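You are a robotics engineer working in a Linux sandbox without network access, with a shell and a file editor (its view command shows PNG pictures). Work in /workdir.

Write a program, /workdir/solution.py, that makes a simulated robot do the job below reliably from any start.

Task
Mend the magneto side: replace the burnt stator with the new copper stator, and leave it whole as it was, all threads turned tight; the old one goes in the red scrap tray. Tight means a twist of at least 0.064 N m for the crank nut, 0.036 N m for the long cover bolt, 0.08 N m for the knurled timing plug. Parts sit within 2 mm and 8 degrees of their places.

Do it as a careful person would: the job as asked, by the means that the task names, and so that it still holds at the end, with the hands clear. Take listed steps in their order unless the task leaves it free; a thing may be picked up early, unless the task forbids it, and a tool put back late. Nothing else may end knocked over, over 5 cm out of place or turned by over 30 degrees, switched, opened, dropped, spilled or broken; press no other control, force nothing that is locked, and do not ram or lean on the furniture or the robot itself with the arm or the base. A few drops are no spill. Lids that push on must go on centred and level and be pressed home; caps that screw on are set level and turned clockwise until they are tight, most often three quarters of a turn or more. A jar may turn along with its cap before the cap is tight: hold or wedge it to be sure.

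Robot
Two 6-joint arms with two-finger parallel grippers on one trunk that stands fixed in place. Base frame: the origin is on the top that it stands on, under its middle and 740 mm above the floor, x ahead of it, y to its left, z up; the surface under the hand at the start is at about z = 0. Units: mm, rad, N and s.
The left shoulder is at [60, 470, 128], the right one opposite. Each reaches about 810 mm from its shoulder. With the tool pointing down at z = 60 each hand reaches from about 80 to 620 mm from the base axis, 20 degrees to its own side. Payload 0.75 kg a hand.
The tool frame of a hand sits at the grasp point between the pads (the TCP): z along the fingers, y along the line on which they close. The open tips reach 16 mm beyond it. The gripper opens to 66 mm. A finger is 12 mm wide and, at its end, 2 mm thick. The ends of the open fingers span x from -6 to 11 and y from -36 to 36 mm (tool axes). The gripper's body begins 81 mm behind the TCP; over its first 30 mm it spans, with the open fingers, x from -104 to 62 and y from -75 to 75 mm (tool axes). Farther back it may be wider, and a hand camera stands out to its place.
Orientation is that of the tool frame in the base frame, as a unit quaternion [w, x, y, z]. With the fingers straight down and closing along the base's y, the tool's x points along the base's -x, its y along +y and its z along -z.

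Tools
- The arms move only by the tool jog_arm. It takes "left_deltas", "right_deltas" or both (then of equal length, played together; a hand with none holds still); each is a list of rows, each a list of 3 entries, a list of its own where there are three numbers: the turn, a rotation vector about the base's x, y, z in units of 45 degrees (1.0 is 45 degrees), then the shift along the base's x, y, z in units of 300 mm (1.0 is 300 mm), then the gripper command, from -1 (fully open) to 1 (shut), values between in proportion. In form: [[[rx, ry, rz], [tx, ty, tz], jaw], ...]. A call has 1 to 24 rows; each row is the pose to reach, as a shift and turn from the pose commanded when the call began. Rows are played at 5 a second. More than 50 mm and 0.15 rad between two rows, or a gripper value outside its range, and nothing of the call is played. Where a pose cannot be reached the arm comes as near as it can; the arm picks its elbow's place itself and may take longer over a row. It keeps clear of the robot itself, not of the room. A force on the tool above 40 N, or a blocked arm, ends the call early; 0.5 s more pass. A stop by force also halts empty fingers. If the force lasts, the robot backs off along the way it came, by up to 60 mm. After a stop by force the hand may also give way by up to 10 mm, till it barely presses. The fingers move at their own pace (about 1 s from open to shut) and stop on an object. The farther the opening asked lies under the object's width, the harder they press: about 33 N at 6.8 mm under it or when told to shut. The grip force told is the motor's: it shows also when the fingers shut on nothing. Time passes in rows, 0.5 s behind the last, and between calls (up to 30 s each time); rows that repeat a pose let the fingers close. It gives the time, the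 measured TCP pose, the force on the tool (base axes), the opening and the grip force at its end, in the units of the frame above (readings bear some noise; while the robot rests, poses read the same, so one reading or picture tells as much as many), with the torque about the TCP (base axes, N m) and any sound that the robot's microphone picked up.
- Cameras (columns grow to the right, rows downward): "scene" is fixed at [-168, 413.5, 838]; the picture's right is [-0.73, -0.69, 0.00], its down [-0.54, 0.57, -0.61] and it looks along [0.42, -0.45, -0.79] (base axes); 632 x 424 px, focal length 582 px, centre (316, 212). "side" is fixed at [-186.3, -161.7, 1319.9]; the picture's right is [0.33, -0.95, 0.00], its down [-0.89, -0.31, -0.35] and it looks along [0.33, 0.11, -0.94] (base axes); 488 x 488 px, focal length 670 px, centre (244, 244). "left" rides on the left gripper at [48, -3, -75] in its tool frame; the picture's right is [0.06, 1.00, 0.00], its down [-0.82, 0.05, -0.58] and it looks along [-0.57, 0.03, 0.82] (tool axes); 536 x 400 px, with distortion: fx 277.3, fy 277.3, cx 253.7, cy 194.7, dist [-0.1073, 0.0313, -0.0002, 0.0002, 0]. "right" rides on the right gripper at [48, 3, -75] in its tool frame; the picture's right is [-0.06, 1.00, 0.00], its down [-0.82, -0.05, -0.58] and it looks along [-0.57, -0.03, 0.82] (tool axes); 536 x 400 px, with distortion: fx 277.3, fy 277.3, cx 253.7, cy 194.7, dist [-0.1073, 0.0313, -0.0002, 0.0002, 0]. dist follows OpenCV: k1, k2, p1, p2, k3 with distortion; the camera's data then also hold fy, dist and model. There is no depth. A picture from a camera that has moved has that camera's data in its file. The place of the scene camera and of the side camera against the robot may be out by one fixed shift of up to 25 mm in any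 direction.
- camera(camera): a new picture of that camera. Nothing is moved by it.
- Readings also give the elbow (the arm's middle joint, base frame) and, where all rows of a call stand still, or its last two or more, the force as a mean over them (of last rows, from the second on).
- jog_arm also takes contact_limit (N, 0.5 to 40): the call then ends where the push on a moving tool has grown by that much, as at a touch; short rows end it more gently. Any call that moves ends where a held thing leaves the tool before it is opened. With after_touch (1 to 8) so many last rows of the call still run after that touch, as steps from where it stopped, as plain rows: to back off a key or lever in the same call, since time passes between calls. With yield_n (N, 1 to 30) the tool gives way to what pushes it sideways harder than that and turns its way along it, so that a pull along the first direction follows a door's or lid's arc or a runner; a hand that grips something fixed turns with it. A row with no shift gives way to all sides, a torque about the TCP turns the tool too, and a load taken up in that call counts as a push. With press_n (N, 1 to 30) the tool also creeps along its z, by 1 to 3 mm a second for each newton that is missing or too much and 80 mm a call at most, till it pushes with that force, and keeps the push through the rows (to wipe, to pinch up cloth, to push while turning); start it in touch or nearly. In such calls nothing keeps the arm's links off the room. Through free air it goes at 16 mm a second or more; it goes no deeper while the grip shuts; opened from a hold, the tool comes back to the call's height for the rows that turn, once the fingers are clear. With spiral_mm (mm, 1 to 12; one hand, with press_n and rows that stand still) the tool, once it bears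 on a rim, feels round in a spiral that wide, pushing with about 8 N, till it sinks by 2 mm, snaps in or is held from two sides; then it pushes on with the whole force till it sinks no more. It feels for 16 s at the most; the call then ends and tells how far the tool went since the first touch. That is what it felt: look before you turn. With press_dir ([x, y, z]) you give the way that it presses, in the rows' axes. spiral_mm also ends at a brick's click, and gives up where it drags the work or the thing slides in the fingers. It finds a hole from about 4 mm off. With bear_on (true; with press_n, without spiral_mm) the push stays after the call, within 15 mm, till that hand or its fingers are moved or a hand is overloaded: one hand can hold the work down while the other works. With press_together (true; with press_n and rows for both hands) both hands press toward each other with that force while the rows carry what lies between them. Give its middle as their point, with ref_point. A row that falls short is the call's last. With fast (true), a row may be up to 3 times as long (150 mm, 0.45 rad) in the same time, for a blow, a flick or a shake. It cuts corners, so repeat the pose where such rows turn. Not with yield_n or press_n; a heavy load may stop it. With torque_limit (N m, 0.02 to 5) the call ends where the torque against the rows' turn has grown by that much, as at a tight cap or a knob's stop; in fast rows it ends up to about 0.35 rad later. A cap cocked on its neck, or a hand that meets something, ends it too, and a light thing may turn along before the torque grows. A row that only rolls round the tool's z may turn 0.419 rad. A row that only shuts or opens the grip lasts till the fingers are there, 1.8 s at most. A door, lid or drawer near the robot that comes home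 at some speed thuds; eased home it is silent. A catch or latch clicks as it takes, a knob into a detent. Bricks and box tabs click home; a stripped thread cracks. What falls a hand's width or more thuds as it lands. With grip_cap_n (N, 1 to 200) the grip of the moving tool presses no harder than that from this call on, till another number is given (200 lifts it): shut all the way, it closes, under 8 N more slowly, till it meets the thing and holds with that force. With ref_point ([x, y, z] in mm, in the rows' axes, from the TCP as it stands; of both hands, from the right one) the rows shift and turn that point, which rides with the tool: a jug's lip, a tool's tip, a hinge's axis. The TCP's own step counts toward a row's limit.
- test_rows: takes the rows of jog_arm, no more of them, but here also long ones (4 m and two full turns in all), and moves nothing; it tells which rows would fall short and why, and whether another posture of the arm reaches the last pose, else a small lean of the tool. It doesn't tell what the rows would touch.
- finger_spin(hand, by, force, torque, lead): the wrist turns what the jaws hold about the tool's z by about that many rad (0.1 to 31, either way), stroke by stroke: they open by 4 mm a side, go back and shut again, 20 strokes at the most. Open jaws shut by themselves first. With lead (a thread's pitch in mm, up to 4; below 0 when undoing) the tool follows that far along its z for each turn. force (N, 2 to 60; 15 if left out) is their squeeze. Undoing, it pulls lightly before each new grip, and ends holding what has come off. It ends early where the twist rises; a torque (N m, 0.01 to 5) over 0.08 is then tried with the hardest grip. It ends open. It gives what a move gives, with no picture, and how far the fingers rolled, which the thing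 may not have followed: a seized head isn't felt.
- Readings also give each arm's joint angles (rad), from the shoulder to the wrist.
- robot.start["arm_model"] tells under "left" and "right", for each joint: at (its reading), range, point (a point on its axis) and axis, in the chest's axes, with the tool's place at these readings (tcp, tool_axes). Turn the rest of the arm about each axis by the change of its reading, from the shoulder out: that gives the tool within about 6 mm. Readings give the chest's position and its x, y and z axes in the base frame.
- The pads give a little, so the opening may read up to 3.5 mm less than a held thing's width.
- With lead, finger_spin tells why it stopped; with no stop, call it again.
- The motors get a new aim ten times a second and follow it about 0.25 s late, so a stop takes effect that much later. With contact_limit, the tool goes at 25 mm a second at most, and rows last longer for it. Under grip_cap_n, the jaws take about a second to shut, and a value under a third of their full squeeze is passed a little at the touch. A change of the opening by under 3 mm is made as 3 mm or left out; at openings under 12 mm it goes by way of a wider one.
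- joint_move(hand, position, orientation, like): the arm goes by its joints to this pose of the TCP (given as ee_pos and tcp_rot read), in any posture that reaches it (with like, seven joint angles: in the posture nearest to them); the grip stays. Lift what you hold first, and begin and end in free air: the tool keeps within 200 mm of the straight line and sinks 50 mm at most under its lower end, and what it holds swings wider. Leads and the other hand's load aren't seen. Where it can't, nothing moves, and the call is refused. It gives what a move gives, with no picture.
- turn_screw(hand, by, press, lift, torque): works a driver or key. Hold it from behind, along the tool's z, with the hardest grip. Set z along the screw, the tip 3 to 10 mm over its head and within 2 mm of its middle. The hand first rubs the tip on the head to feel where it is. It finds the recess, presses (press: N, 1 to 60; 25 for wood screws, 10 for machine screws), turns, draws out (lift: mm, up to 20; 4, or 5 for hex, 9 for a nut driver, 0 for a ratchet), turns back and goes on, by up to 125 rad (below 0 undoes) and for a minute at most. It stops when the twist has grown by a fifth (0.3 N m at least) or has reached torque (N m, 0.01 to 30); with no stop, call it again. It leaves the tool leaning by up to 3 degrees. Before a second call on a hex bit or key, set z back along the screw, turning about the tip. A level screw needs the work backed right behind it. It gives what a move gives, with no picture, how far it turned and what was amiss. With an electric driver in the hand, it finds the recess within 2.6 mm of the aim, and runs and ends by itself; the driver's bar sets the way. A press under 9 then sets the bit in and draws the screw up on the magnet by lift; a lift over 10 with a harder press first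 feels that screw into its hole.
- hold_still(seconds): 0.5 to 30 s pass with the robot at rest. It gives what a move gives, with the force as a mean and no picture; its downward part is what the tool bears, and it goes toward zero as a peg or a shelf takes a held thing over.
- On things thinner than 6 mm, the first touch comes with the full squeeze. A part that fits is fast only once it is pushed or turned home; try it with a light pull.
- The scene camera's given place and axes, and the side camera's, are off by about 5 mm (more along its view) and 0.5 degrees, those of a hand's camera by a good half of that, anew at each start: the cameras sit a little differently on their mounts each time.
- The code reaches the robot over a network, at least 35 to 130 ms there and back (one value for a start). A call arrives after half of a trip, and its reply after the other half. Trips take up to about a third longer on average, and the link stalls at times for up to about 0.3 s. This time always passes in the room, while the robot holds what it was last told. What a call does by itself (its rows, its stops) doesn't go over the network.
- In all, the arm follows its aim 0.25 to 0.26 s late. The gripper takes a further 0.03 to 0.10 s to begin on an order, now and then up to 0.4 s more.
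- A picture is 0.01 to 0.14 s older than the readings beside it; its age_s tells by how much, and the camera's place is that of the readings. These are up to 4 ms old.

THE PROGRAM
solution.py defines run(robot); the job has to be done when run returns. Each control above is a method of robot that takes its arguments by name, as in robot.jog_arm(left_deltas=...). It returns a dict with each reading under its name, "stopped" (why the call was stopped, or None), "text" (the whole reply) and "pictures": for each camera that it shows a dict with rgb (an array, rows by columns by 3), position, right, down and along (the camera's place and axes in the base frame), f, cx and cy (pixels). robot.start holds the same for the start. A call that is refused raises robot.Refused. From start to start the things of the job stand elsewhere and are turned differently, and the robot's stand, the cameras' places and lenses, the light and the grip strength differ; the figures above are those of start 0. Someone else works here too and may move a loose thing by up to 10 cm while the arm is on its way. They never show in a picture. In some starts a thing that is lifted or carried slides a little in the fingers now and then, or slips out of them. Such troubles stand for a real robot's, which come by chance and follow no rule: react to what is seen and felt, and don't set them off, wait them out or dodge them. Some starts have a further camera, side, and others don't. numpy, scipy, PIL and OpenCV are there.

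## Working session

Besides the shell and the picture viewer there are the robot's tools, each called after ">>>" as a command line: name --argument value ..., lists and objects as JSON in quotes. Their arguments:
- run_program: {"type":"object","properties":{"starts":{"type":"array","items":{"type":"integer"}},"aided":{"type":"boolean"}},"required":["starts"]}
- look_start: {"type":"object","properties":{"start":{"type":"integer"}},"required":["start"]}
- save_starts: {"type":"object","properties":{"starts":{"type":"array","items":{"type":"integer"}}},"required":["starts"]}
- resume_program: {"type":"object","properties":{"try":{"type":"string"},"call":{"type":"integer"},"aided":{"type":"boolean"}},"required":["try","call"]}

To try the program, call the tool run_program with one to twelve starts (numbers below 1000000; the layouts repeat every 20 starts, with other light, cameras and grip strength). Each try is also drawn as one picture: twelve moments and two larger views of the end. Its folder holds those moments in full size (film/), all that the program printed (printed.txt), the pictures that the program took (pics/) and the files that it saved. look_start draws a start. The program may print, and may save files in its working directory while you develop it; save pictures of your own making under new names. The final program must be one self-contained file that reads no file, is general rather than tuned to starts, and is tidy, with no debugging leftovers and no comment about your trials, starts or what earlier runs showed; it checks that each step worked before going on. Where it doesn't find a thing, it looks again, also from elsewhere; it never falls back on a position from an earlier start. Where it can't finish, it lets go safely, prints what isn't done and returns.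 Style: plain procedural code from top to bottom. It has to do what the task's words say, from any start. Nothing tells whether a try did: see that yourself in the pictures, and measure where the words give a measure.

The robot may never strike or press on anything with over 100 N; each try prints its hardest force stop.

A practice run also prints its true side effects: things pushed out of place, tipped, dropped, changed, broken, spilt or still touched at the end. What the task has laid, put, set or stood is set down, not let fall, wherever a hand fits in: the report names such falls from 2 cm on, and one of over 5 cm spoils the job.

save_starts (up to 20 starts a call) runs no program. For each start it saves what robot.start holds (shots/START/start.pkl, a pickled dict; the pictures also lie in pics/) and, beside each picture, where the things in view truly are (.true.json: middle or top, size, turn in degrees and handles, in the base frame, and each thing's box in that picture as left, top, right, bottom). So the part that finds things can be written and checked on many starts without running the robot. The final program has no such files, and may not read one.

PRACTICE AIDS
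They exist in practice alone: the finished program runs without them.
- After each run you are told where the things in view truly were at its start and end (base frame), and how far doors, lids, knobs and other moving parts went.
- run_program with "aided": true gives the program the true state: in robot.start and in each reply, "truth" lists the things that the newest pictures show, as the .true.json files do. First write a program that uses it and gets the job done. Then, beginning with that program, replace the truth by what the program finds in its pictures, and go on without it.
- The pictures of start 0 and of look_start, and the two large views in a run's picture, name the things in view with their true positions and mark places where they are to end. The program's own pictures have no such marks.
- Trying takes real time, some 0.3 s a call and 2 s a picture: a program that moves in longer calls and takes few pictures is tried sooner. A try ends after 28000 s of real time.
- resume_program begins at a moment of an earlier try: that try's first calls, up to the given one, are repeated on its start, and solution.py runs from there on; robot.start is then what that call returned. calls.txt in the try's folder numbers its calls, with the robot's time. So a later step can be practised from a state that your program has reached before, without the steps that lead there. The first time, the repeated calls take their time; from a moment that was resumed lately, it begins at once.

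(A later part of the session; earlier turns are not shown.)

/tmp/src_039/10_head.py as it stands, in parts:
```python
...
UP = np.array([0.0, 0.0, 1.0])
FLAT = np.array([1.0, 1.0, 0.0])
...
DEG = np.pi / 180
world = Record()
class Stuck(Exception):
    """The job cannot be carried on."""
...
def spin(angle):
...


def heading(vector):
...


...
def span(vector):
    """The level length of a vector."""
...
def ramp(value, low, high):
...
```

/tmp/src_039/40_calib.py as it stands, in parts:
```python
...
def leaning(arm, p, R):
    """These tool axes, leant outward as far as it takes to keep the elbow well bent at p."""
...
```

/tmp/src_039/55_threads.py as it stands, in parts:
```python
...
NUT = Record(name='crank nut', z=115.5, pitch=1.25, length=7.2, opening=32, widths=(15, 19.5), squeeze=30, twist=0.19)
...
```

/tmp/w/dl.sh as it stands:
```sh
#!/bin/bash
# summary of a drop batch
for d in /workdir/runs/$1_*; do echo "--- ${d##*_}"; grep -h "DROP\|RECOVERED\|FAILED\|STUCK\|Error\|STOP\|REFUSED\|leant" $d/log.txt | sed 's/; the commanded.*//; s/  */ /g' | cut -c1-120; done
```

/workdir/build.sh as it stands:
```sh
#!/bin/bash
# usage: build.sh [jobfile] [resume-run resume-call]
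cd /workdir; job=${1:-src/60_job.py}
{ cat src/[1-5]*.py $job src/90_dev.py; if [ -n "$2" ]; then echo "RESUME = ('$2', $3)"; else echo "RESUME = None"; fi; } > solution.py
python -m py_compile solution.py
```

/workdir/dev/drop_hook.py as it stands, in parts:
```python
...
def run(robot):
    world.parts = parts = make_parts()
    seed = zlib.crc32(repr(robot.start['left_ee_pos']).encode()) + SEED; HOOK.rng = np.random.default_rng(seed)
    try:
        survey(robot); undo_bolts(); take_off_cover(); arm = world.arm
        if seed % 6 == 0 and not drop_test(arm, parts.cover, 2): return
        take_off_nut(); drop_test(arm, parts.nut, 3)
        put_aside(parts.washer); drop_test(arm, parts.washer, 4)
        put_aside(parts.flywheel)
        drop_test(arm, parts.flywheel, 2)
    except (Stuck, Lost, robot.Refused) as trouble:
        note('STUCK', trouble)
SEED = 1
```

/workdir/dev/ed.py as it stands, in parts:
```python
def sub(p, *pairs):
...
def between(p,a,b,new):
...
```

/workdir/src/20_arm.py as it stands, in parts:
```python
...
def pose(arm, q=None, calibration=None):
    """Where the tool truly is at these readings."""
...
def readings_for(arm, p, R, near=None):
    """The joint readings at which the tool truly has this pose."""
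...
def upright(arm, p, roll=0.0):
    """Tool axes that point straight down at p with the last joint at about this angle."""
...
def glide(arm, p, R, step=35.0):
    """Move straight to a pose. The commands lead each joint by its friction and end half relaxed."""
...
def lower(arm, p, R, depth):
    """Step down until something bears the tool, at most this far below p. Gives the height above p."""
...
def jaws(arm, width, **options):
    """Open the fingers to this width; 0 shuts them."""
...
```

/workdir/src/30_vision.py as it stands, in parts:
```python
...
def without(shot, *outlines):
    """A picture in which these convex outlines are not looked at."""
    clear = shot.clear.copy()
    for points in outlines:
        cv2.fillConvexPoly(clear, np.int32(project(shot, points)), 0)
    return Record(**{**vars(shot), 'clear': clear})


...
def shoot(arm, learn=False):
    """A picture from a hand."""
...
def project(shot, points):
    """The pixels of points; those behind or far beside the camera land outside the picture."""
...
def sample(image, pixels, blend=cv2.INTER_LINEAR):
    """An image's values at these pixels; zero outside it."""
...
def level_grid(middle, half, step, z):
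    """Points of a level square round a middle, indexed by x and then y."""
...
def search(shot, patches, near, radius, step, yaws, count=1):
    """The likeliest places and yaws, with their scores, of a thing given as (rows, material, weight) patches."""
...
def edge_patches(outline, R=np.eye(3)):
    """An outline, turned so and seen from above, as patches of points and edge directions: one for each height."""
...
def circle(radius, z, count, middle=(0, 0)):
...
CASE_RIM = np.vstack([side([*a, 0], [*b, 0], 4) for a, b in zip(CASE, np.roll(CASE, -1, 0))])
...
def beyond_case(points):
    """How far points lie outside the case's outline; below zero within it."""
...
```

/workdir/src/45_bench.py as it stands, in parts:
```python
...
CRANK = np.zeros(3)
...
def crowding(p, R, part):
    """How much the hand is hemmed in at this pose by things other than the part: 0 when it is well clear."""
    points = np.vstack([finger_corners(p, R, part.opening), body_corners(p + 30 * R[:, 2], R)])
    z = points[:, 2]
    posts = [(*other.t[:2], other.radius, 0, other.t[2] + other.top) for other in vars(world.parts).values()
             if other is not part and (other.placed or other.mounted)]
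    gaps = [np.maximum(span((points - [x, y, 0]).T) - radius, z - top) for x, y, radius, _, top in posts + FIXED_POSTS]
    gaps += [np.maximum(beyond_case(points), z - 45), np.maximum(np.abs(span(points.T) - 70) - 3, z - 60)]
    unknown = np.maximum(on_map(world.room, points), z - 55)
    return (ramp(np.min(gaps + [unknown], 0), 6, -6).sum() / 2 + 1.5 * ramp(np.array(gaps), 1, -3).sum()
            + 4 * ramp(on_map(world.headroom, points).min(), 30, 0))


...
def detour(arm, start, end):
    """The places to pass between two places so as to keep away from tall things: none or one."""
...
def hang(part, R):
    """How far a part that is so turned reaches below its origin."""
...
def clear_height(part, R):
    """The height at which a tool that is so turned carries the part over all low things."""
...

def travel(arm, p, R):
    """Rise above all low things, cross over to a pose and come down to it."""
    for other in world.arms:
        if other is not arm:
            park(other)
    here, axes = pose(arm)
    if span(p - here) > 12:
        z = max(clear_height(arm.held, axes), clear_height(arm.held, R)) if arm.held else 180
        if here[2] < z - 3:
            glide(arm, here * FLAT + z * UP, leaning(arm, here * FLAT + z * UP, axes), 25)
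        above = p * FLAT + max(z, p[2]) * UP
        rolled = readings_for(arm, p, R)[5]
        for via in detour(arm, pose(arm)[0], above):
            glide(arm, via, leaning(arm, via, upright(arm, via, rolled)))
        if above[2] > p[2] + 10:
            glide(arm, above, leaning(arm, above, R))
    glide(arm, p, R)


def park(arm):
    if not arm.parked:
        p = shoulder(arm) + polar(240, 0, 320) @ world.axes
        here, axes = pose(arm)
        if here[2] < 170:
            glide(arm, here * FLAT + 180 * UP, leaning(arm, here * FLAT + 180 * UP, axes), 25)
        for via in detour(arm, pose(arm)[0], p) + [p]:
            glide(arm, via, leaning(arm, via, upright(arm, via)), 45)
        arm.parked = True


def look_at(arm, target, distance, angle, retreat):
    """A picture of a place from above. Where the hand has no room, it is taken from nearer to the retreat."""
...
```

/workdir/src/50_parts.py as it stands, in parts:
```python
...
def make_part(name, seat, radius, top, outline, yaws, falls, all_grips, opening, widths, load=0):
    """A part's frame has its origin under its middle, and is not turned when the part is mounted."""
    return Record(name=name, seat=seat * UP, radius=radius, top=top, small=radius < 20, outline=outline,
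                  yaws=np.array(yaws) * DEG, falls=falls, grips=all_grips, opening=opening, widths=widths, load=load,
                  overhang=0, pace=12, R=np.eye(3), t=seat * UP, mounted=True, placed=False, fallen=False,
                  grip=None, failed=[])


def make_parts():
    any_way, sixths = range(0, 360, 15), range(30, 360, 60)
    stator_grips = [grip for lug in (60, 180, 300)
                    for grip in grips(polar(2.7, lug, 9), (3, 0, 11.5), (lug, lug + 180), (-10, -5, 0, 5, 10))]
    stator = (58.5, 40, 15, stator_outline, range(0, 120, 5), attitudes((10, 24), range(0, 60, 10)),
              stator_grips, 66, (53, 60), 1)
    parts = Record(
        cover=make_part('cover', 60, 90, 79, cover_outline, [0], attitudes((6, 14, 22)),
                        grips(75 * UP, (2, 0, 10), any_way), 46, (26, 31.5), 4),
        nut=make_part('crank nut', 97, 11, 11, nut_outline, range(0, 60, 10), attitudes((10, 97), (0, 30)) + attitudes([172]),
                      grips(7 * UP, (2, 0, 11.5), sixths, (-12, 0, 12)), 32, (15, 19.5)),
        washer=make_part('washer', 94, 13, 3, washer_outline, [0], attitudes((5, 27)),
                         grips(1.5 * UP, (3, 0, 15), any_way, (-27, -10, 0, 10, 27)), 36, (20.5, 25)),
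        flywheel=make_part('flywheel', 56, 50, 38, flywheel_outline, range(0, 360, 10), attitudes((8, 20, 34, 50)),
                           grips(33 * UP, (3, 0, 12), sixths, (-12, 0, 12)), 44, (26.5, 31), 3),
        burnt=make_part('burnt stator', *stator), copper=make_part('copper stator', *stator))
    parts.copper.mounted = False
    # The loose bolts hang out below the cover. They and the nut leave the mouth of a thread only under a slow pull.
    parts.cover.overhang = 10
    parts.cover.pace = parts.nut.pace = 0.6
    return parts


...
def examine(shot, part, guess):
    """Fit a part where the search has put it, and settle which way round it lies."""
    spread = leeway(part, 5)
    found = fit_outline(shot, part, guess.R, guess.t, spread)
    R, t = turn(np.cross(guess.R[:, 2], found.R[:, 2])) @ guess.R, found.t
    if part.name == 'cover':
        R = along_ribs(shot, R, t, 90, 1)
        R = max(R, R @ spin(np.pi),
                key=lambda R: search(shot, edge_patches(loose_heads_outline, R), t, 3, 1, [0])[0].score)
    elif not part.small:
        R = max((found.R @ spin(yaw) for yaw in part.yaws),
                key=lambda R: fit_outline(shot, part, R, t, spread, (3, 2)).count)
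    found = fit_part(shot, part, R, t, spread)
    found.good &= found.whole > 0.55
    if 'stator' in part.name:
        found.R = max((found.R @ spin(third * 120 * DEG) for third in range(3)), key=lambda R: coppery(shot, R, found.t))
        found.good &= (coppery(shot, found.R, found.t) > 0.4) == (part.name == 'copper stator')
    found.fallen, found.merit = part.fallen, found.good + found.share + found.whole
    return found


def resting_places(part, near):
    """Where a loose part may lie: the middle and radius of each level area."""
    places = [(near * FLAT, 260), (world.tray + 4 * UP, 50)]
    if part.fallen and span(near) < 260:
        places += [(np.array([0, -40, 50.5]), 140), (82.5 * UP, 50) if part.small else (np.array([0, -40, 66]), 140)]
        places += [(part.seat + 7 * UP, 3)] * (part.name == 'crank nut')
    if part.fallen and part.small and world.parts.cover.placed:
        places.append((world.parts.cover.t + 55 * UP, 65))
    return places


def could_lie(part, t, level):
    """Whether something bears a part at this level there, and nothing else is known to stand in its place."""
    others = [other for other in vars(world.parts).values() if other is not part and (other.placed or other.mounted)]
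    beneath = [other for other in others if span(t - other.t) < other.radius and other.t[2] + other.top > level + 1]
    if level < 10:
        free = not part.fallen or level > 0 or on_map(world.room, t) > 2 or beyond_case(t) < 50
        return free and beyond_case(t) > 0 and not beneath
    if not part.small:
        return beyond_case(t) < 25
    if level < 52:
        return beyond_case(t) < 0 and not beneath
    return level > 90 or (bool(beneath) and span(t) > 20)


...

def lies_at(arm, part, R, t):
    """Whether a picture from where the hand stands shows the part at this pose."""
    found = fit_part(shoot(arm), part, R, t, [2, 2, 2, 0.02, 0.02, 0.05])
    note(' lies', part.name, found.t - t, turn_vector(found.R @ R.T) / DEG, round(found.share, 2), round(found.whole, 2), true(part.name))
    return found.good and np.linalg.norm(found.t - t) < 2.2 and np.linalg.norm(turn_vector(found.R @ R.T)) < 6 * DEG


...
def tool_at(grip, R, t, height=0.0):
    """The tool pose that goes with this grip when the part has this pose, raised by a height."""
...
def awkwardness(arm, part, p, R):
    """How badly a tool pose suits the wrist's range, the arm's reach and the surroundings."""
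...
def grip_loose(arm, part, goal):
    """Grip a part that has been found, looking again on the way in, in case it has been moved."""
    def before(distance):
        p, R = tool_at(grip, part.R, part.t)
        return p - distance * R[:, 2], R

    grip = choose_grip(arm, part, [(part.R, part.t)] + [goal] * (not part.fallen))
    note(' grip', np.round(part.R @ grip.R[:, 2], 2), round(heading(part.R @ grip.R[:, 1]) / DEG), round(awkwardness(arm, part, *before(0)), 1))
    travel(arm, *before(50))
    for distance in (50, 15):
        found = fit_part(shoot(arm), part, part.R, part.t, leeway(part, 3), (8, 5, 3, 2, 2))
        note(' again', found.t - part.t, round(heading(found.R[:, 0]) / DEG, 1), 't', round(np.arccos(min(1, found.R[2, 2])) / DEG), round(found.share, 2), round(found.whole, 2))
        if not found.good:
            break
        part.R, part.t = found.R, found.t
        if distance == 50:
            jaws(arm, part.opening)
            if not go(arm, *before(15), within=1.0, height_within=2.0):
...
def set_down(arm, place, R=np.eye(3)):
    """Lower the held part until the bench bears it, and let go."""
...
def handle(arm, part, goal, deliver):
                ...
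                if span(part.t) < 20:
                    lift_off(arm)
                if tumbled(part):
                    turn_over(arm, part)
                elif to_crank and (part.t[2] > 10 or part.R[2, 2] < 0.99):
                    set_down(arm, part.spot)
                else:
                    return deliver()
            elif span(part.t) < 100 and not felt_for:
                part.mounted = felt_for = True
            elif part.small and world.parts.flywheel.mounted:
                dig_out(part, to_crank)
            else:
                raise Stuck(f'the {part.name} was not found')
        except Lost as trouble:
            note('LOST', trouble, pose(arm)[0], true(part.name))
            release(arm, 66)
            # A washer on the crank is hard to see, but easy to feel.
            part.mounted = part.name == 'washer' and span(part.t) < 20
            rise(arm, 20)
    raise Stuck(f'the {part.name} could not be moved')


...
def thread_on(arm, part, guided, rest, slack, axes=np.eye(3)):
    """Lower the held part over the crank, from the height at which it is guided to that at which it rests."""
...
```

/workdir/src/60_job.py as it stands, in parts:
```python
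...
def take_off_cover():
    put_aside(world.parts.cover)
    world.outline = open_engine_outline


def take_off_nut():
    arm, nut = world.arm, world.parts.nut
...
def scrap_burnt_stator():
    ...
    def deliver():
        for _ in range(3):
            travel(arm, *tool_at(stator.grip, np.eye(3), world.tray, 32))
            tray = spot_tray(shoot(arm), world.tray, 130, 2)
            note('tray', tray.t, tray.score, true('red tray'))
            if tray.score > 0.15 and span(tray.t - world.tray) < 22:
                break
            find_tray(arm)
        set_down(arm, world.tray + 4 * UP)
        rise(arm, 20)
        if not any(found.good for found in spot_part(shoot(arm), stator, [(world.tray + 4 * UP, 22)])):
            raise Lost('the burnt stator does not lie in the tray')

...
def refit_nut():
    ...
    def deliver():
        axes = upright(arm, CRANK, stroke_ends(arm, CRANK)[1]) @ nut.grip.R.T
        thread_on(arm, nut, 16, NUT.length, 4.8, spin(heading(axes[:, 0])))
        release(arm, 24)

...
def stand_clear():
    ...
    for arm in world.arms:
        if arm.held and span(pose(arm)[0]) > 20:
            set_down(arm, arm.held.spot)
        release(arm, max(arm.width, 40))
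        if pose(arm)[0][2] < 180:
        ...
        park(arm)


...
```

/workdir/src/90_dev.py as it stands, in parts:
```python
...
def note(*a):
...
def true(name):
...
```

```bash
cd /workdir && python - <<'E'
exec(open('/workdir/dev/ed.py').read())
between('50_parts.py','def resting_places(','def lies_at(','''def other_parts(part):
    return [other for other in vars(world.parts).values() if other is not part]


def could_lie(part, t, level):
    """Whether something bears a part at this level there, and no other part is known to stand in its place."""
    if level > 10:
        return beyond_case(t) < 25 and not (part.small and span(t) < 40 and level < 60)
    return beyond_case(t) > 0 and all(span(t - other.t) > other.radius for other in other_parts(part) if other.placed)


def spot_part(shot, part, places, fallen):
    """The best fit of a part on these level areas (middle, radius), standing or fallen in any way; or None."""
    guesses, part.fallen = [], fallen
    for middle, radius in places:
        view = without(shot, CASE_RIM[:, :3] + 50 * UP) if part.small and middle[2] < 10 else shot
        for R in part.falls if fallen else [np.eye(3)]:
            step, yaws = (3, np.arange(0, 360, 15) * DEG) if fallen else (2, part.yaws)
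            for guess in search(view, edge_patches(part.outline, R), middle + hang(part, R) * UP, radius,
                                1.25 if part.small else step, yaws, 2):
                guess.R, guess.view = guess.R @ R, view
                if guess.score > 0.3 and could_lie(part, guess.t, middle[2]):
                    guesses.append(guess)
    guesses.sort(key=lambda guess: -guess.score)
    fits = [examine(guess.view, part, guess) for guess in guesses[:10 if fallen else 3]]
    for found in sorted(fits, key=lambda found: -found.whole)[:2]: note(' guess', part.name, found.t, round(heading(found.R[:, 0]) / DEG, 1), 't', round(np.arccos(min(1, found.R[2, 2])) / DEG), round(found.share, 2), round(found.whole, 2), found.count, found.good)
    return max((found for found in fits if found.good), key=lambda found: found.whole, default=None)


def take_overviews():
    """Pictures of the ways of the nut and the washer. Such a part, if it falls, is too plain to be told by its shape."""
    targets = (60 * UP, world.parts.nut.spot, world.parts.washer.spot)
    return [(target, angle, look_at(world.arm, target, 300, angle, CRANK)) for target in targets for angle in (-1.5, 1.5)]


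def changes(part):
    """The places where new overviews differ most from the first ones, other than by the work done since."""
    grid = level_grid(part.spot / 2, 160, 2, 0)
    grid[..., 2] = np.where(span(grid.T).T < 50, 82.5, np.where(beyond_case(grid) < 0, 50.5, 0))
    known = [np.vstack([circle(other.radius + 15, z, 12, other.spot) for z in (0, other.top)])
             for other in other_parts(part)] + [np.vstack([circle(16, z, 12) for z in (92, 112)])]
    change = np.zeros(grid.shape[:2], np.float32)
    for (*_, old), (*_, new) in zip(world.overviews, take_overviews()):
        (before, then), (after, now) = ([sample(layer, project(shot, grid)) for layer in (shot.channels, shot.clear)]
                                        for shot in (old, without(new, *known)))
        unexplained = after - np.clip(after, cv2.erode(before, None), cv2.dilate(before, None))
        difference = np.minimum(np.linalg.norm(unexplained, axis=2), 0.1) * cv2.erode(then * now, None, iterations=3)
        change = np.maximum(change, cv2.GaussianBlur(difference, (0, 0), 3))
    for _ in range(3):
        i, j = np.unravel_index(change.argmax(), change.shape)
        note(' change', grid[i, j], round(float(change[i, j]), 3), true(part.name))
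        if change[i, j] > 0.01:
            yield grid[i, j]
        cv2.circle(change, (int(j), int(i)), 14, 0, -1)


def sightings(arm, part):
    """What one look after another shows of a loose part: where it was last, where it may have fallen, round about."""
    last, distance = part.t * FLAT, 240 if part.small else 270
    views = [(last, distance, 0), (last, distance + 60, 1.8), (last, distance + 60, -1.8)]
    views += [(last + offset, distance + 60, 0) for offset in circle(170, 0, 6)]
    for count, (target, distance, angle) in enumerate(views):
        shot = look_at(arm, target + 60 * UP * (beyond_case(target) < 30), distance, angle, part.spot)
        places = [(target, 260), (world.tray + 4 * UP, 50)]
        yield spot_part(shot, part, places, False)
        if not part.small:
            yield spot_part(shot, part, places + [(np.array([0, -40, z]), 140) for z in (50.5, 66)], True)
        elif count == 2:
            leads = ((place, 14) for place in changes(part)) if world.parts.flywheel.mounted else [(50.5 * UP, 62)]
            for place, radius in leads:
                for angle in (0, 1.8, -1.8):
                    yield spot_part(look_at(arm, place, 200, angle, part.spot), part, [(place, radius)], True)


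def find(arm, part):
    jaws(arm, 66)
    for found in sightings(arm, part):
        if found:
            part.R, part.t = found.R, found.t
            note('found', part.name, part.t, round(heading(part.R[:, 0]) / DEG, 1), 't', round(np.arccos(min(1, found.R[2, 2])) / DEG), true(part.name))
            return True
    part.fallen = False
    return False


''')
sub('50_parts.py',
("    found.fallen, found.merit = part.fallen, found.good + found.share + found.whole\n",""),
("""            # A washer on the crank is hard to see, but easy to feel.
            part.mounted = part.name == 'washer' and span(part.t) < 20
""","""            # A small part on the crank is hard to see, but easy to feel.
            part.mounted = part.small and span(part.t) < 80
"""),
("elif span(part.t) < 100 and not felt_for:","elif span(part.t) < 20 and not part.small and not felt_for:"),
("nut=make_part('crank nut', 97, 11, 11,","nut=make_part('crank nut', 104.2, 11, 11,"),
("""    travel(arm, *before(50))
    for distance""","""    if part.fallen and awkwardness(arm, part, *before(0)) > 9:
        raise Stuck(f'the {part.name} has fallen where the hand cannot get at it')
    travel(arm, *before(50))
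    for distance"""),
("""    """+'"""'+"""A part's frame has its origin under its middle, and is not turned when the part is mounted."""+'"""',
 """    """+'"""'+"""A part's frame has its origin under its middle. Its seat is where it rests, not turned, on the engine."""+'"""'))
sub('30_vision.py',("cv2.fillConvexPoly(clear, np.int32(project(shot, points)), 0)","cv2.fillConvexPoly(clear, cv2.convexHull(np.int32(project(shot, points))), 0)"),
("in which these convex outlines are not looked at","in which the hulls of these sets of points are not looked at"))
sub('45_bench.py',
("""for other in vars(world.parts).values()
             if other is not part and (other.placed or other.mounted)]""","""for other in other_parts(part)
             if other.placed or other.mounted]"""),
("1.5 * ramp(np.array(gaps), 1, -3).sum()","3 * ramp(np.array(gaps), 1, -3).sum()"))
between('45_bench.py','def travel(','def park(','''def travel(arm, p, R):
    """Rise above all low things, cross over to a pose and come down to it. Ends where something is in the way."""
    for other in world.arms:
        if other is not arm:
            park(other)
    here, axes = pose(arm)
    legs = [(p, R, 35)]
    if span(p - here) > 12:
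        z = max(clear_height(arm.held, axes), clear_height(arm.held, R)) if arm.held else 180
        start, above = (at * FLAT + max(z, at[2]) * UP for at in (here, p))
        rolled = readings_for(arm, p, R)[5]
        legs = ([(start, leaning(arm, start, axes), 25)] * int(here[2] < z - 3)
                + [(via, leaning(arm, via, upright(arm, via, rolled)), 35) for via in detour(arm, start, above)]
                + [(above, leaning(arm, above, R), 35)] * int(above[2] > p[2] + 10) + legs)
    for leg in legs:
        if glide(arm, *leg)['stopped']:
            break


''')
sub('60_job.py',("if not any(found.good for found in spot_part(shoot(arm), stator, [(world.tray + 4 * UP, 22)])):","if not spot_part(shoot(arm), stator, [(world.tray + 4 * UP, 22)], False):"),
("""    world.outline = open_engine_outline
""","""    world.outline = open_engine_outline
    jaws(world.arm, 66)
    world.overviews = take_overviews()
"""),
("thread_on(arm, nut, 16, NUT.length, 4.8, spin(heading(axes[:, 0])))","thread_on(arm, nut, 8.8, 0, 4.8, spin(heading(axes[:, 0])))"),
("""            set_down(arm, arm.held.spot)
""","""            p, R = tool_at(arm.held.grip, np.eye(3), arm.held.spot)
            travel(arm, p + 25 * UP, R)
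            lower(arm, p, R, 14)
"""))
E
grep -n "nut.seat\|nut.t\b\|\.seat" src/*.py | cut -c1-140
```

```text
src/50_parts.py:276:    part.R, part.t, height = np.eye(3), part.seat, 0.0
src/50_parts.py:444:    travel(arm, *tool_at(part.grip, axes, part.seat, 118 + part.overhang - part.seat[2]))
src/50_parts.py:449:        go(arm, *tool_at(part.grip, turned, part.seat + offset, guided + 8), within=1.2, height_within=3.0)
src/50_parts.py:450:        go(arm, *tool_at(part.grip, turned, part.seat + offset, guided), within=0.6, height_within=2.5)
src/50_parts.py:452:        p, R = tool_at(part.grip, turned, part.seat + offset, rest)
src/50_parts.py:458:        glide(arm, *tool_at(part.grip, axes, part.seat, guided + 8), part.pace)
src/60_job.py:121:    grip = choose_grip(arm, stator, [(np.eye(3), stator.seat)])
src/60_job.py:123:    travel(arm, *tool_at(grip, np.eye(3), stator.seat, 55))
src/60_job.py:125:    handle(arm, stator, (np.eye(3), stator.seat), deliver)
src/60_job.py:132:    if not lies_at(arm, part, np.eye(3), part.seat):
src/60_job.py:134:    part.R, part.t, part.mounted = np.eye(3), part.seat, True
src/60_job.py:142:    handle(world.arm, part, (np.eye(3), part.seat), deliver)
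src/60_job.py:157:            go(arm, *tool_at(washer.grip, np.eye(3), washer.seat, height), height_within=0.7)
src/60_job.py:163:                washer.t, washer.mounted = washer.seat, True
src/60_job.py:167:    handle(arm, washer, (np.eye(3), washer.seat), deliver)
src/60_job.py:178:    handle(arm, nut, (np.eye(3), nut.seat), deliver)
```

```bash
cd /workdir && sed -i 's/^SEED = 1/SEED = 2/; s/drop_test(arm, parts.flywheel, 2)/pass/; s/        put_aside(parts.flywheel)$/        pass/' dev/drop_hook.py && sed -i 's/        take_off_nut(); drop_test(arm, parts.nut, 3)/        take_off_nut(); put_aside(parts.washer); drop_test(arm, parts.washer, 4) and drop_test(arm, parts.nut, 3)/; /^        put_aside(parts.washer); drop_test(arm, parts.washer, 4)$/d' dev/drop_hook.py && tail -14 dev/drop_hook.py && cat src/60_job.py dev/drop_hook.py > dev/job_drop.py && ./build.sh dev/job_drop.py
```

```text
    return True

def run(robot):
    world.parts = parts = make_parts()
    seed = zlib.crc32(repr(robot.start['left_ee_pos']).encode()) + SEED; HOOK.rng = np.random.default_rng(seed)
    try:
        survey(robot); undo_bolts(); take_off_cover(); arm = world.arm
        if seed % 6 == 0 and not drop_test(arm, parts.cover, 2): return
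        take_off_nut(); put_aside(parts.washer); drop_test(arm, parts.washer, 4) and drop_test(arm, parts.nut, 3)
        pass
        pass
    except (Stuck, Lost, robot.Refused) as trouble:
        note('STUCK', trouble)
SEED = 2
```

>>> run_program --starts '[200,202,203,205,207,210]' --aided true

```text
start 200: the program ran to its end; ended at 760 s after 435 calls; force stops 0; side effects: none; picture: runs/043_start200/film.png
truly, at the start (base frame, mm): small sprocket middle [270.0, -72.0, 69.0], turned -90.0 degrees; domed magneto cover middle [244.0, 69.0, 94.0], turned -90.0 degrees; neutral switch middle [200.0, -65.0, 64.0], turned -90.0 degrees; copper stator middle [178.0, -263.0, 8.0], turned -18.0 degrees; sprocket collar middle [270.0, -72.0, 81.0], turned -90.0 degrees; long cover bolt middle [316.0, 22.0, 88.0], turned -90.0 degrees; long cover bolt middle [242.0, 140.0, 88.0], turned -90.0 degrees; long cover bolt middle [177.0, 18.0, 88.0], turned -90.0 degrees; knurled timing plug middle [245.0, 60.0, 130.0], turned -90.0 degrees; mag scrap top [314.0, 249.0, 4.0], turned -108.0 degrees; red scrap tray middle [314.0, 249.0, 11.0], turned -108.0 degrees; leaflet middle [530.0, -85.0, 133.0], turned -80.0 degrees
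truly, at the end (base frame, mm): small flywheel middle [245.0, 60.0, 75.0], turned -90.0 degrees; thick washer middle [241.0, 84.0, 90.0], turned -64.0 degrees; small sprocket middle [270.0, -72.0, 69.0], turned -90.0 degrees; hollow dowel middle [309.0, 110.0, 60.0], turned -90.0 degrees; hollow dowel middle [175.0, 101.0, 60.0], turned -90.0 degrees; domed magneto cover middle [295.0, 444.0, 34.0], turned -90.0 degrees; neutral switch middle [200.0, -65.0, 64.0], turned -90.0 degrees; copper stator middle [178.0, -263.0, 8.0], turned -18.0 degrees; pick-up coil middle [303.0, 60.0, 64.0], turned -90.0 degrees; sprocket collar middle [270.0, -72.0, 81.0], turned -90.0 degrees; crank nut middle [462.0, 239.0, 6.0], turned 149.0 degrees; long cover bolt middle [366.0, 398.0, 37.0], turned 95.0 degrees; long cover bolt middle [293.0, 516.0, 37.0], turned 91.0 degrees; long cover bolt middle [228.0, 393.0, 37.0], turned 78.0 degrees; knurled timing plug middle [296.0, 435.0, 70.0], turned -90.0 degrees; mag scrap top [314.0, 249.0, 4.0], turned -108.0 degrees

start 202: the program ran to its end; ended at 1241 s after 721 calls; force stops 0; side effects: none; picture: runs/043_start202/film.png
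truly, at the start (base frame, mm): small sprocket middle [220.0, -122.0, 69.0], turned -90.0 degrees; domed magneto cover middle [194.0, 19.0, 94.0], turned -90.0 degrees; neutral switch middle [150.0, -115.0, 64.0], turned -90.0 degrees; copper stator middle [107.0, -226.0, 8.0], turned 70.0 degrees; sprocket collar middle [220.0, -122.0, 81.0], turned -90.0 degrees; long cover bolt middle [266.0, -27.0, 88.0], turned -90.0 degrees; long cover bolt middle [192.0, 90.0, 88.0], turned -90.0 degrees; long cover bolt middle [127.0, -32.0, 88.0], turned -90.0 degrees; knurled timing plug middle [195.0, 10.0, 130.0], turned -90.0 degrees; mag scrap top [226.0, 229.0, 4.0], turned -86.0 degrees; leaflet middle [446.0, -118.0, 133.0], turned -87.0 degrees; red scrap tray middle [226.0, 229.0, 11.0], turned -86.0 degrees
truly, at the end (base frame, mm): small flywheel middle [-40.0, 167.0, 19.0], turned -89.0 degrees; thick washer middle [-58.0, 192.0, 29.0], turned -73.0 degrees; small sprocket middle [220.0, -122.0, 69.0], turned -90.0 degrees; hollow dowel middle [259.0, 60.0, 60.0], turned -91.0 degrees; hollow dowel middle [125.0, 51.0, 60.0], turned -91.0 degrees; domed magneto cover middle [419.0, 222.0, 34.0], turned -90.0 degrees; oil seal middle [195.0, 10.0, 55.0], turned -90.0 degrees; neutral switch middle [150.0, -115.0, 64.0], turned -90.0 degrees; copper stator middle [107.0, -226.0, 8.0], turned 70.0 degrees; pick-up coil middle [253.0, 10.0, 64.0], turned -90.0 degrees; sprocket collar middle [220.0, -122.0, 81.0], turned -90.0 degrees; crank nut middle [80.0, 217.0, 6.0], turned 30.0 degrees; long cover bolt middle [490.0, 176.0, 37.0], turned 112.0 degrees; long cover bolt middle [417.0, 294.0, 37.0], turned -164.0 degrees; long cover bolt middle [352.0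, 172.0, 37.0], turned 25.0 degrees; knurled timing plug middle [420.0, 213.0, 70.0], turned -90.0 degrees

start 203: the program ran to its end; ended at 1232 s after 753 calls; force stops 0; side effects: none; picture: runs/043_start203/film.png
truly, at the start (base frame, mm): small sprocket middle [270.0, -172.0, 69.0], turned -90.0 degrees; domed magneto cover middle [244.0, -31.0, 94.0], turned -90.0 degrees; neutral switch middle [200.0, -165.0, 64.0], turned -90.0 degrees; copper stator middle [111.0, -219.0, 8.0], turned -3.0 degrees; sprocket collar middle [270.0, -172.0, 81.0], turned -90.0 degrees; long cover bolt middle [316.0, -78.0, 88.0], turned -90.0 degrees; long cover bolt middle [242.0, 40.0, 88.0], turned -90.0 degrees; long cover bolt middle [177.0, -82.0, 88.0], turned -90.0 degrees; knurled timing plug middle [245.0, -40.0, 130.0], turned -90.0 degrees; mag scrap top [278.0, 171.0, 4.0], turned -60.0 degrees; red scrap tray middle [278.0, 171.0, 11.0], turned -60.0 degrees; leaflet middle [545.0, -41.0, 133.0], turned -84.0 degrees
truly, at the end (base frame, mm): small flywheel middle [245.0, -40.0, 75.0], turned -95.0 degrees; thick washer middle [233.0, -67.0, 85.0], turned 69.0 degrees; small sprocket middle [270.0, -172.0, 69.0], turned -90.0 degrees; hollow dowel middle [309.0, 10.0, 60.0], turned -90.0 degrees; hollow dowel middle [175.0, 0.0, 60.0], turned -90.0 degrees; domed magneto cover middle [461.0, -362.0, 34.0], turned -90.0 degrees; neutral switch middle [200.0, -165.0, 64.0], turned -90.0 degrees; copper stator middle [111.0, -219.0, 8.0], turned -3.0 degrees; pick-up coil middle [303.0, -40.0, 64.0], turned -90.0 degrees; sprocket collar middle [270.0, -172.0, 81.0], turned -90.0 degrees; crank nut middle [249.0, -279.0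, 6.0], turned 30.0 degrees; long cover bolt middle [532.0, -409.0, 37.0], turned 91.0 degrees; long cover bolt middle [458.0, -292.0, 37.0], turned 85.0 degrees; long cover bolt middle [394.0, -414.0, 37.0], turned 108.0 degrees; knurled timing plug middle [462.0, -371.0, 70.0], turned -90.0 degrees; burnt stator middle [245.0, -40.0, 66.0], turned -90.0 degrees

start 205: the program ran to its end; ended at 1204 s after 772 calls; force stops 0; side effects: none; picture: runs/043_start205/film.png
truly, at the start (base frame, mm): small sprocket middle [270.0, -72.0, 69.0], turned -90.0 degrees; domed magneto cover middle [244.0, 69.0, 94.0], turned -90.0 degrees; neutral switch middle [200.0, -65.0, 64.0], turned -90.0 degrees; copper stator middle [102.0, -146.0, 8.0], turned 169.0 degrees; sprocket collar middle [270.0, -72.0, 81.0], turned -90.0 degrees; long cover bolt middle [316.0, 22.0, 88.0], turned -90.0 degrees; long cover bolt middle [242.0, 140.0, 88.0], turned -90.0 degrees; long cover bolt middle [177.0, 18.0, 88.0], turned -90.0 degrees; knurled timing plug middle [245.0, 60.0, 130.0], turned -90.0 degrees; mag scrap top [214.0, 325.0, 4.0], turned -75.0 degrees; leaflet middle [459.0, 62.0, 133.0], turned -93.0 degrees; red scrap tray middle [214.0, 325.0, 11.0], turned -75.0 degrees
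truly, at the end (base frame, mm): small flywheel middle [245.0, 60.0, 75.0], turned -92.0 degrees; thick washer middle [122.0, 195.0, 2.0], turned -142.0 degrees; small sprocket middle [270.0, -72.0, 69.0], turned -90.0 degrees; hollow dowel middle [309.0, 110.0, 60.0], turned -91.0 degrees; hollow dowel middle [175.0, 101.0, 60.0], turned -90.0 degrees; domed magneto cover middle [396.0, 404.0, 34.0], turned -90.0 degrees; neutral switch middle [200.0, -65.0, 64.0], turned -90.0 degrees; copper stator middle [102.0, -146.0, 8.0], turned 169.0 degrees; pick-up coil middle [303.0, 60.0, 64.0], turned -90.0 degrees; sprocket collar middle [270.0, -72.0, 81.0], turned -90.0 degrees; crank nut middle [221.0, 87.0, 88.0], turned 65.0 degrees; long cover bolt middle [468.0, 358.0, 37.0], turned 94.0 degrees; long cover bolt middle [394.0, 476.0, 37.0], turned 92.0 degrees; long cover bolt middle [329.0, 353.0, 37.0], turned 77.0 degrees; knurled timing plug middle [396.0, 395.0, 70.0], turned -90.0 degrees; burnt stator middle [245.0, 60.0, 66.0], turned -90.0 degrees

start 207: the program ran to its end; ended at 1193 s after 743 calls; force stops 0; side effects: none; picture: runs/043_start207/film.png
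truly, at the start (base frame, mm): small sprocket middle [220.0, -172.0, 69.0], turned -90.0 degrees; domed magneto cover middle [194.0, -31.0, 94.0], turned -90.0 degrees; neutral switch middle [150.0, -165.0, 64.0], turned -90.0 degrees; copper stator middle [25.0, -202.0, 8.0], turned -13.0 degrees; sprocket collar middle [220.0, -172.0, 81.0], turned -90.0 degrees; long cover bolt middle [266.0, -77.0, 88.0], turned -90.0 degrees; long cover bolt middle [192.0, 40.0, 88.0], turned -90.0 degrees; long cover bolt middle [127.0, -82.0, 88.0], turned -90.0 degrees; knurled timing plug middle [195.0, -40.0, 130.0], turned -90.0 degrees; mag scrap top [225.0, 133.0, 4.0], turned -171.0 degrees; red scrap tray middle [225.0, 133.0, 11.0], turned -171.0 degrees; leaflet middle [494.0, -103.0, 133.0], turned -91.0 degrees
truly, at the end (base frame, mm): small flywheel middle [329.0, -506.0, 19.0], turned -90.0 degrees; thick washer middle [202.0, -129.0, 52.0], turned 25.0 degrees; small sprocket middle [220.0, -172.0, 69.0], turned -90.0 degrees; hollow dowel middle [259.0, 10.0, 60.0], turned -91.0 degrees; hollow dowel middle [125.0, 0.0, 60.0], turned -90.0 degrees; domed magneto cover middle [483.0, -421.0, 34.0], turned -90.0 degrees; oil seal middle [195.0, -40.0, 55.0], turned -90.0 degrees; neutral switch middle [150.0, -165.0, 64.0], turned -90.0 degrees; copper stator middle [25.0, -202.0, 8.0], turned -13.0 degrees; pick-up coil middle [253.0, -40.0, 64.0], turned -90.0 degrees; sprocket collar middle [220.0, -172.0, 81.0], turned -90.0 degrees; crank nut middle [334.0, -390.0, 6.0], turned -54.0 degrees; long cover bolt middle [553.0, -467.0, 37.0], turned 98.0 degrees; long cover bolt middle [480.0, -350.0, 37.0], turned 78.0 degrees; long cover bolt middle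 [415.0, -473.0, 37.0], turned 118.0 degrees; knurled timing plug middle [483.0, -430.0, 70.0], turned -90.0 degrees

start 210: the program ran to its end; ended at 829 s after 453 calls; force stops 0; side effects: none; picture: runs/043_start210/film.png
truly, at the start (base frame, mm): small sprocket middle [270.0, -172.0, 69.0], turned -90.0 degrees; domed magneto cover middle [244.0, -31.0, 94.0], turned -90.0 degrees; neutral switch middle [200.0, -165.0, 64.0], turned -90.0 degrees; copper stator middle [198.0, -254.0, 9.0], turned 174.0 degrees; sprocket collar middle [270.0, -172.0, 81.0], turned -90.0 degrees; long cover bolt middle [316.0, -78.0, 88.0], turned -90.0 degrees; long cover bolt middle [242.0, 40.0, 88.0], turned -90.0 degrees; long cover bolt middle [177.0, -82.0, 88.0], turned -90.0 degrees; knurled timing plug middle [245.0, -40.0, 130.0], turned -90.0 degrees; mag scrap top [165.0, 220.0, 4.0], turned -85.0 degrees; leaflet middle [501.0, -140.0, 133.0], turned -102.0 degrees; red scrap tray middle [165.0, 220.0, 11.0], turned -85.0 degrees
truly, at the end (base frame, mm): small flywheel middle [245.0, -40.0, 75.0], turned -90.0 degrees; thick washer middle [229.0, -56.0, 90.0], turned -95.0 degrees; small sprocket middle [270.0, -172.0, 69.0], turned -90.0 degrees; hollow dowel middle [309.0, 10.0, 60.0], turned -90.0 degrees; hollow dowel middle [175.0, 0.0, 60.0], turned -90.0 degrees; domed magneto cover middle [443.0, -452.0, 34.0], turned -90.0 degrees; neutral switch middle [200.0, -165.0, 64.0], turned -90.0 degrees; copper stator middle [198.0, -254.0, 9.0], turned 174.0 degrees; pick-up coil middle [303.0, -40.0, 64.0], turned -90.0 degrees; sprocket collar middle [270.0, -172.0, 81.0], turned -90.0 degrees; crank nut middle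 [0.0, -139.0, 6.0], turned 66.0 degrees; long cover bolt middle [515.0, -498.0, 37.0], turned 88.0 degrees; long cover bolt middle [442.0, -380.0, 37.0], turned 91.0 degrees; long cover bolt middle [376.0, -503.0, 37.0], turned 137.0 degrees; knurled timing plug middle [444.0, -460.0, 70.0], turned -90.0 degrees; mag scrap top [165.0, 220.0, 4.0], turned -85.0 degrees
```

```bash
/tmp/w/dl.sh 043 | head -110
```

```text
--- start200
[400 691] DROP washer [-45.46 84.92 133.19] T[-4, 24, 90] y26 t33
[433 757] FAILED washer the washer has fallen where the hand cannot get at it T[-4, 24, 90] y26 t33
--- start202
[319 563] DROP cover [ 73.31 182.19 219.55] T[71, 189, 50] y-59 t13
[348 608] RECOVERED cover T[225, 212, 34] y-1 t0
[375 645] DROP cover [199.31 199.16 219.81] T[179, 177, 34] y6 t0
[403 682] RECOVERED cover T[224, 212, 34] y0 t0
[541 905] DROP washer [-66.02 61.13 136.35] T[-14, 22, 85] y13 t7
[719 1238] FAILED washer the washer was not found 
--- start203
[377 652] DROP washer [ 106.65 -218.27 134.96] T[96, -197, 2] y-5 t0
[409 690] RECOVERED washer T[105, -220, 2] y-7 t0
[439 730] DROP washer [ 105.7 -216.57 133.1 ] T[86, -185, 2] y-6 t0
[489 794] RECOVERED washer T[104, -220, 2] y-6 t0
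[510 823] STOP stopped in row 9 (right hand): the held thing left the tool
[751 1229] FAILED washer the washer has fallen where the hand cannot get at it T[-12, -27, 85] y159 t174
--- start205
[380 644] DROP washer [-102.79 110.93 135.51] T[-63, 70, 52] y-6 t0
[485 821] RECOVERED washer T[-125, 136, 2] y-52 t0
[508 851] DROP washer [-124.03 132.6 134.21] T[-108, 117, 2] y-51 t0
[540 886] RECOVERED washer T[-124, 136, 2] y-53 t0
[566 918] DROP washer [-125.05 132.43 134.44] T[-85, 91, 2] y-51 t0
[599 955] RECOVERED washer T[-124, 135, 2] y-50 t0
[622 983] DROP washer [-125.07 132.92 134.28] T[-89, 95, 2] y-51 t0
[655 1022] RECOVERED washer T[-123, 135, 2] y-52 t0
[738 1136] DROP crank nut [-94.05 37.32 136.91] T[-24, 27, 88] y155 t180
[770 1201] FAILED crank nut the crank nut has fallen where the hand cannot get at it T[-24, 27, 88] y155 t180
--- start207
[410 713] DROP washer [ 5.64 -237.45 134.24] T[-43, -212, 2] y124 t180
[442 750] RECOVERED washer T[8, -239, 2] y125 t180
[465 778] DROP washer [ 3.85 -135.85 133.82] T[5, -89, 52] y108 t0
[620 1029] REFUSED joint_move it found no way there; nothing moved
[630 1035] REFUSED joint_move it found no way there; nothing moved
[740 1189] FAILED washer the flywheel meets something where it is to be set down 
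--- start210
[393 700] DROP washer [-94.6 -35.66 133.72] T[-16, -16, 90] y-5 t33
[451 826] FAILED washer the washer has fallen where the hand cannot get at it T[-16, -16, 90] y-5 t33
```

```bash
cd /workdir; ls; ls src dev; wc -l src/*; cat build.sh; ls runs | tail -20
```

```text
__pycache__
build.sh
dev
pics
runs
shots
solution.py
src
start0
dev:
a16.py
base0.py
cal0.pkl
cal0.py
drop_hook.py
ed.py
fitcase.py
fitcase2.py
fitfinger.py
job_cal.py
job_cover.py
job_drop.py
lib1.py
models.py
mont.py
off.py
plot.py
rd.py
reg1.pkl
reg2.pkl
sfm.py
sh.py
trace.py
vis0.py

src:
10_head.py
20_arm.py
30_vision.py
40_calib.py
45_bench.py
50_parts.py
55_threads.py
60_job.py
90_dev.py
   91 src/10_head.py
  307 src/20_arm.py
  349 src/30_vision.py
  146 src/40_calib.py
  157 src/45_bench.py
  463 src/50_parts.py
  111 src/55_threads.py
  241 src/60_job.py
   48 src/90_dev.py
 1913 total
#!/bin/bash
# usage: build.sh [jobfile] [resume-run resume-call]
cd /workdir; job=${1:-src/60_job.py}
{ cat src/[1-5]*.py $job src/90_dev.py; if [ -n "$2" ]; then echo "RESUME = ('$2', $3)"; else echo "RESUME = None"; fi; } > solution.py
python -m py_compile solution.py
040_start212
040_start215
040_start216
040_start219
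041_start200
041_start202
041_start203
041_start205
042_start200
042_start202
042_start203
042_start205
042_start207
042_start210
043_start200
043_start202
043_start203
043_start205
043_start207
043_start210
```

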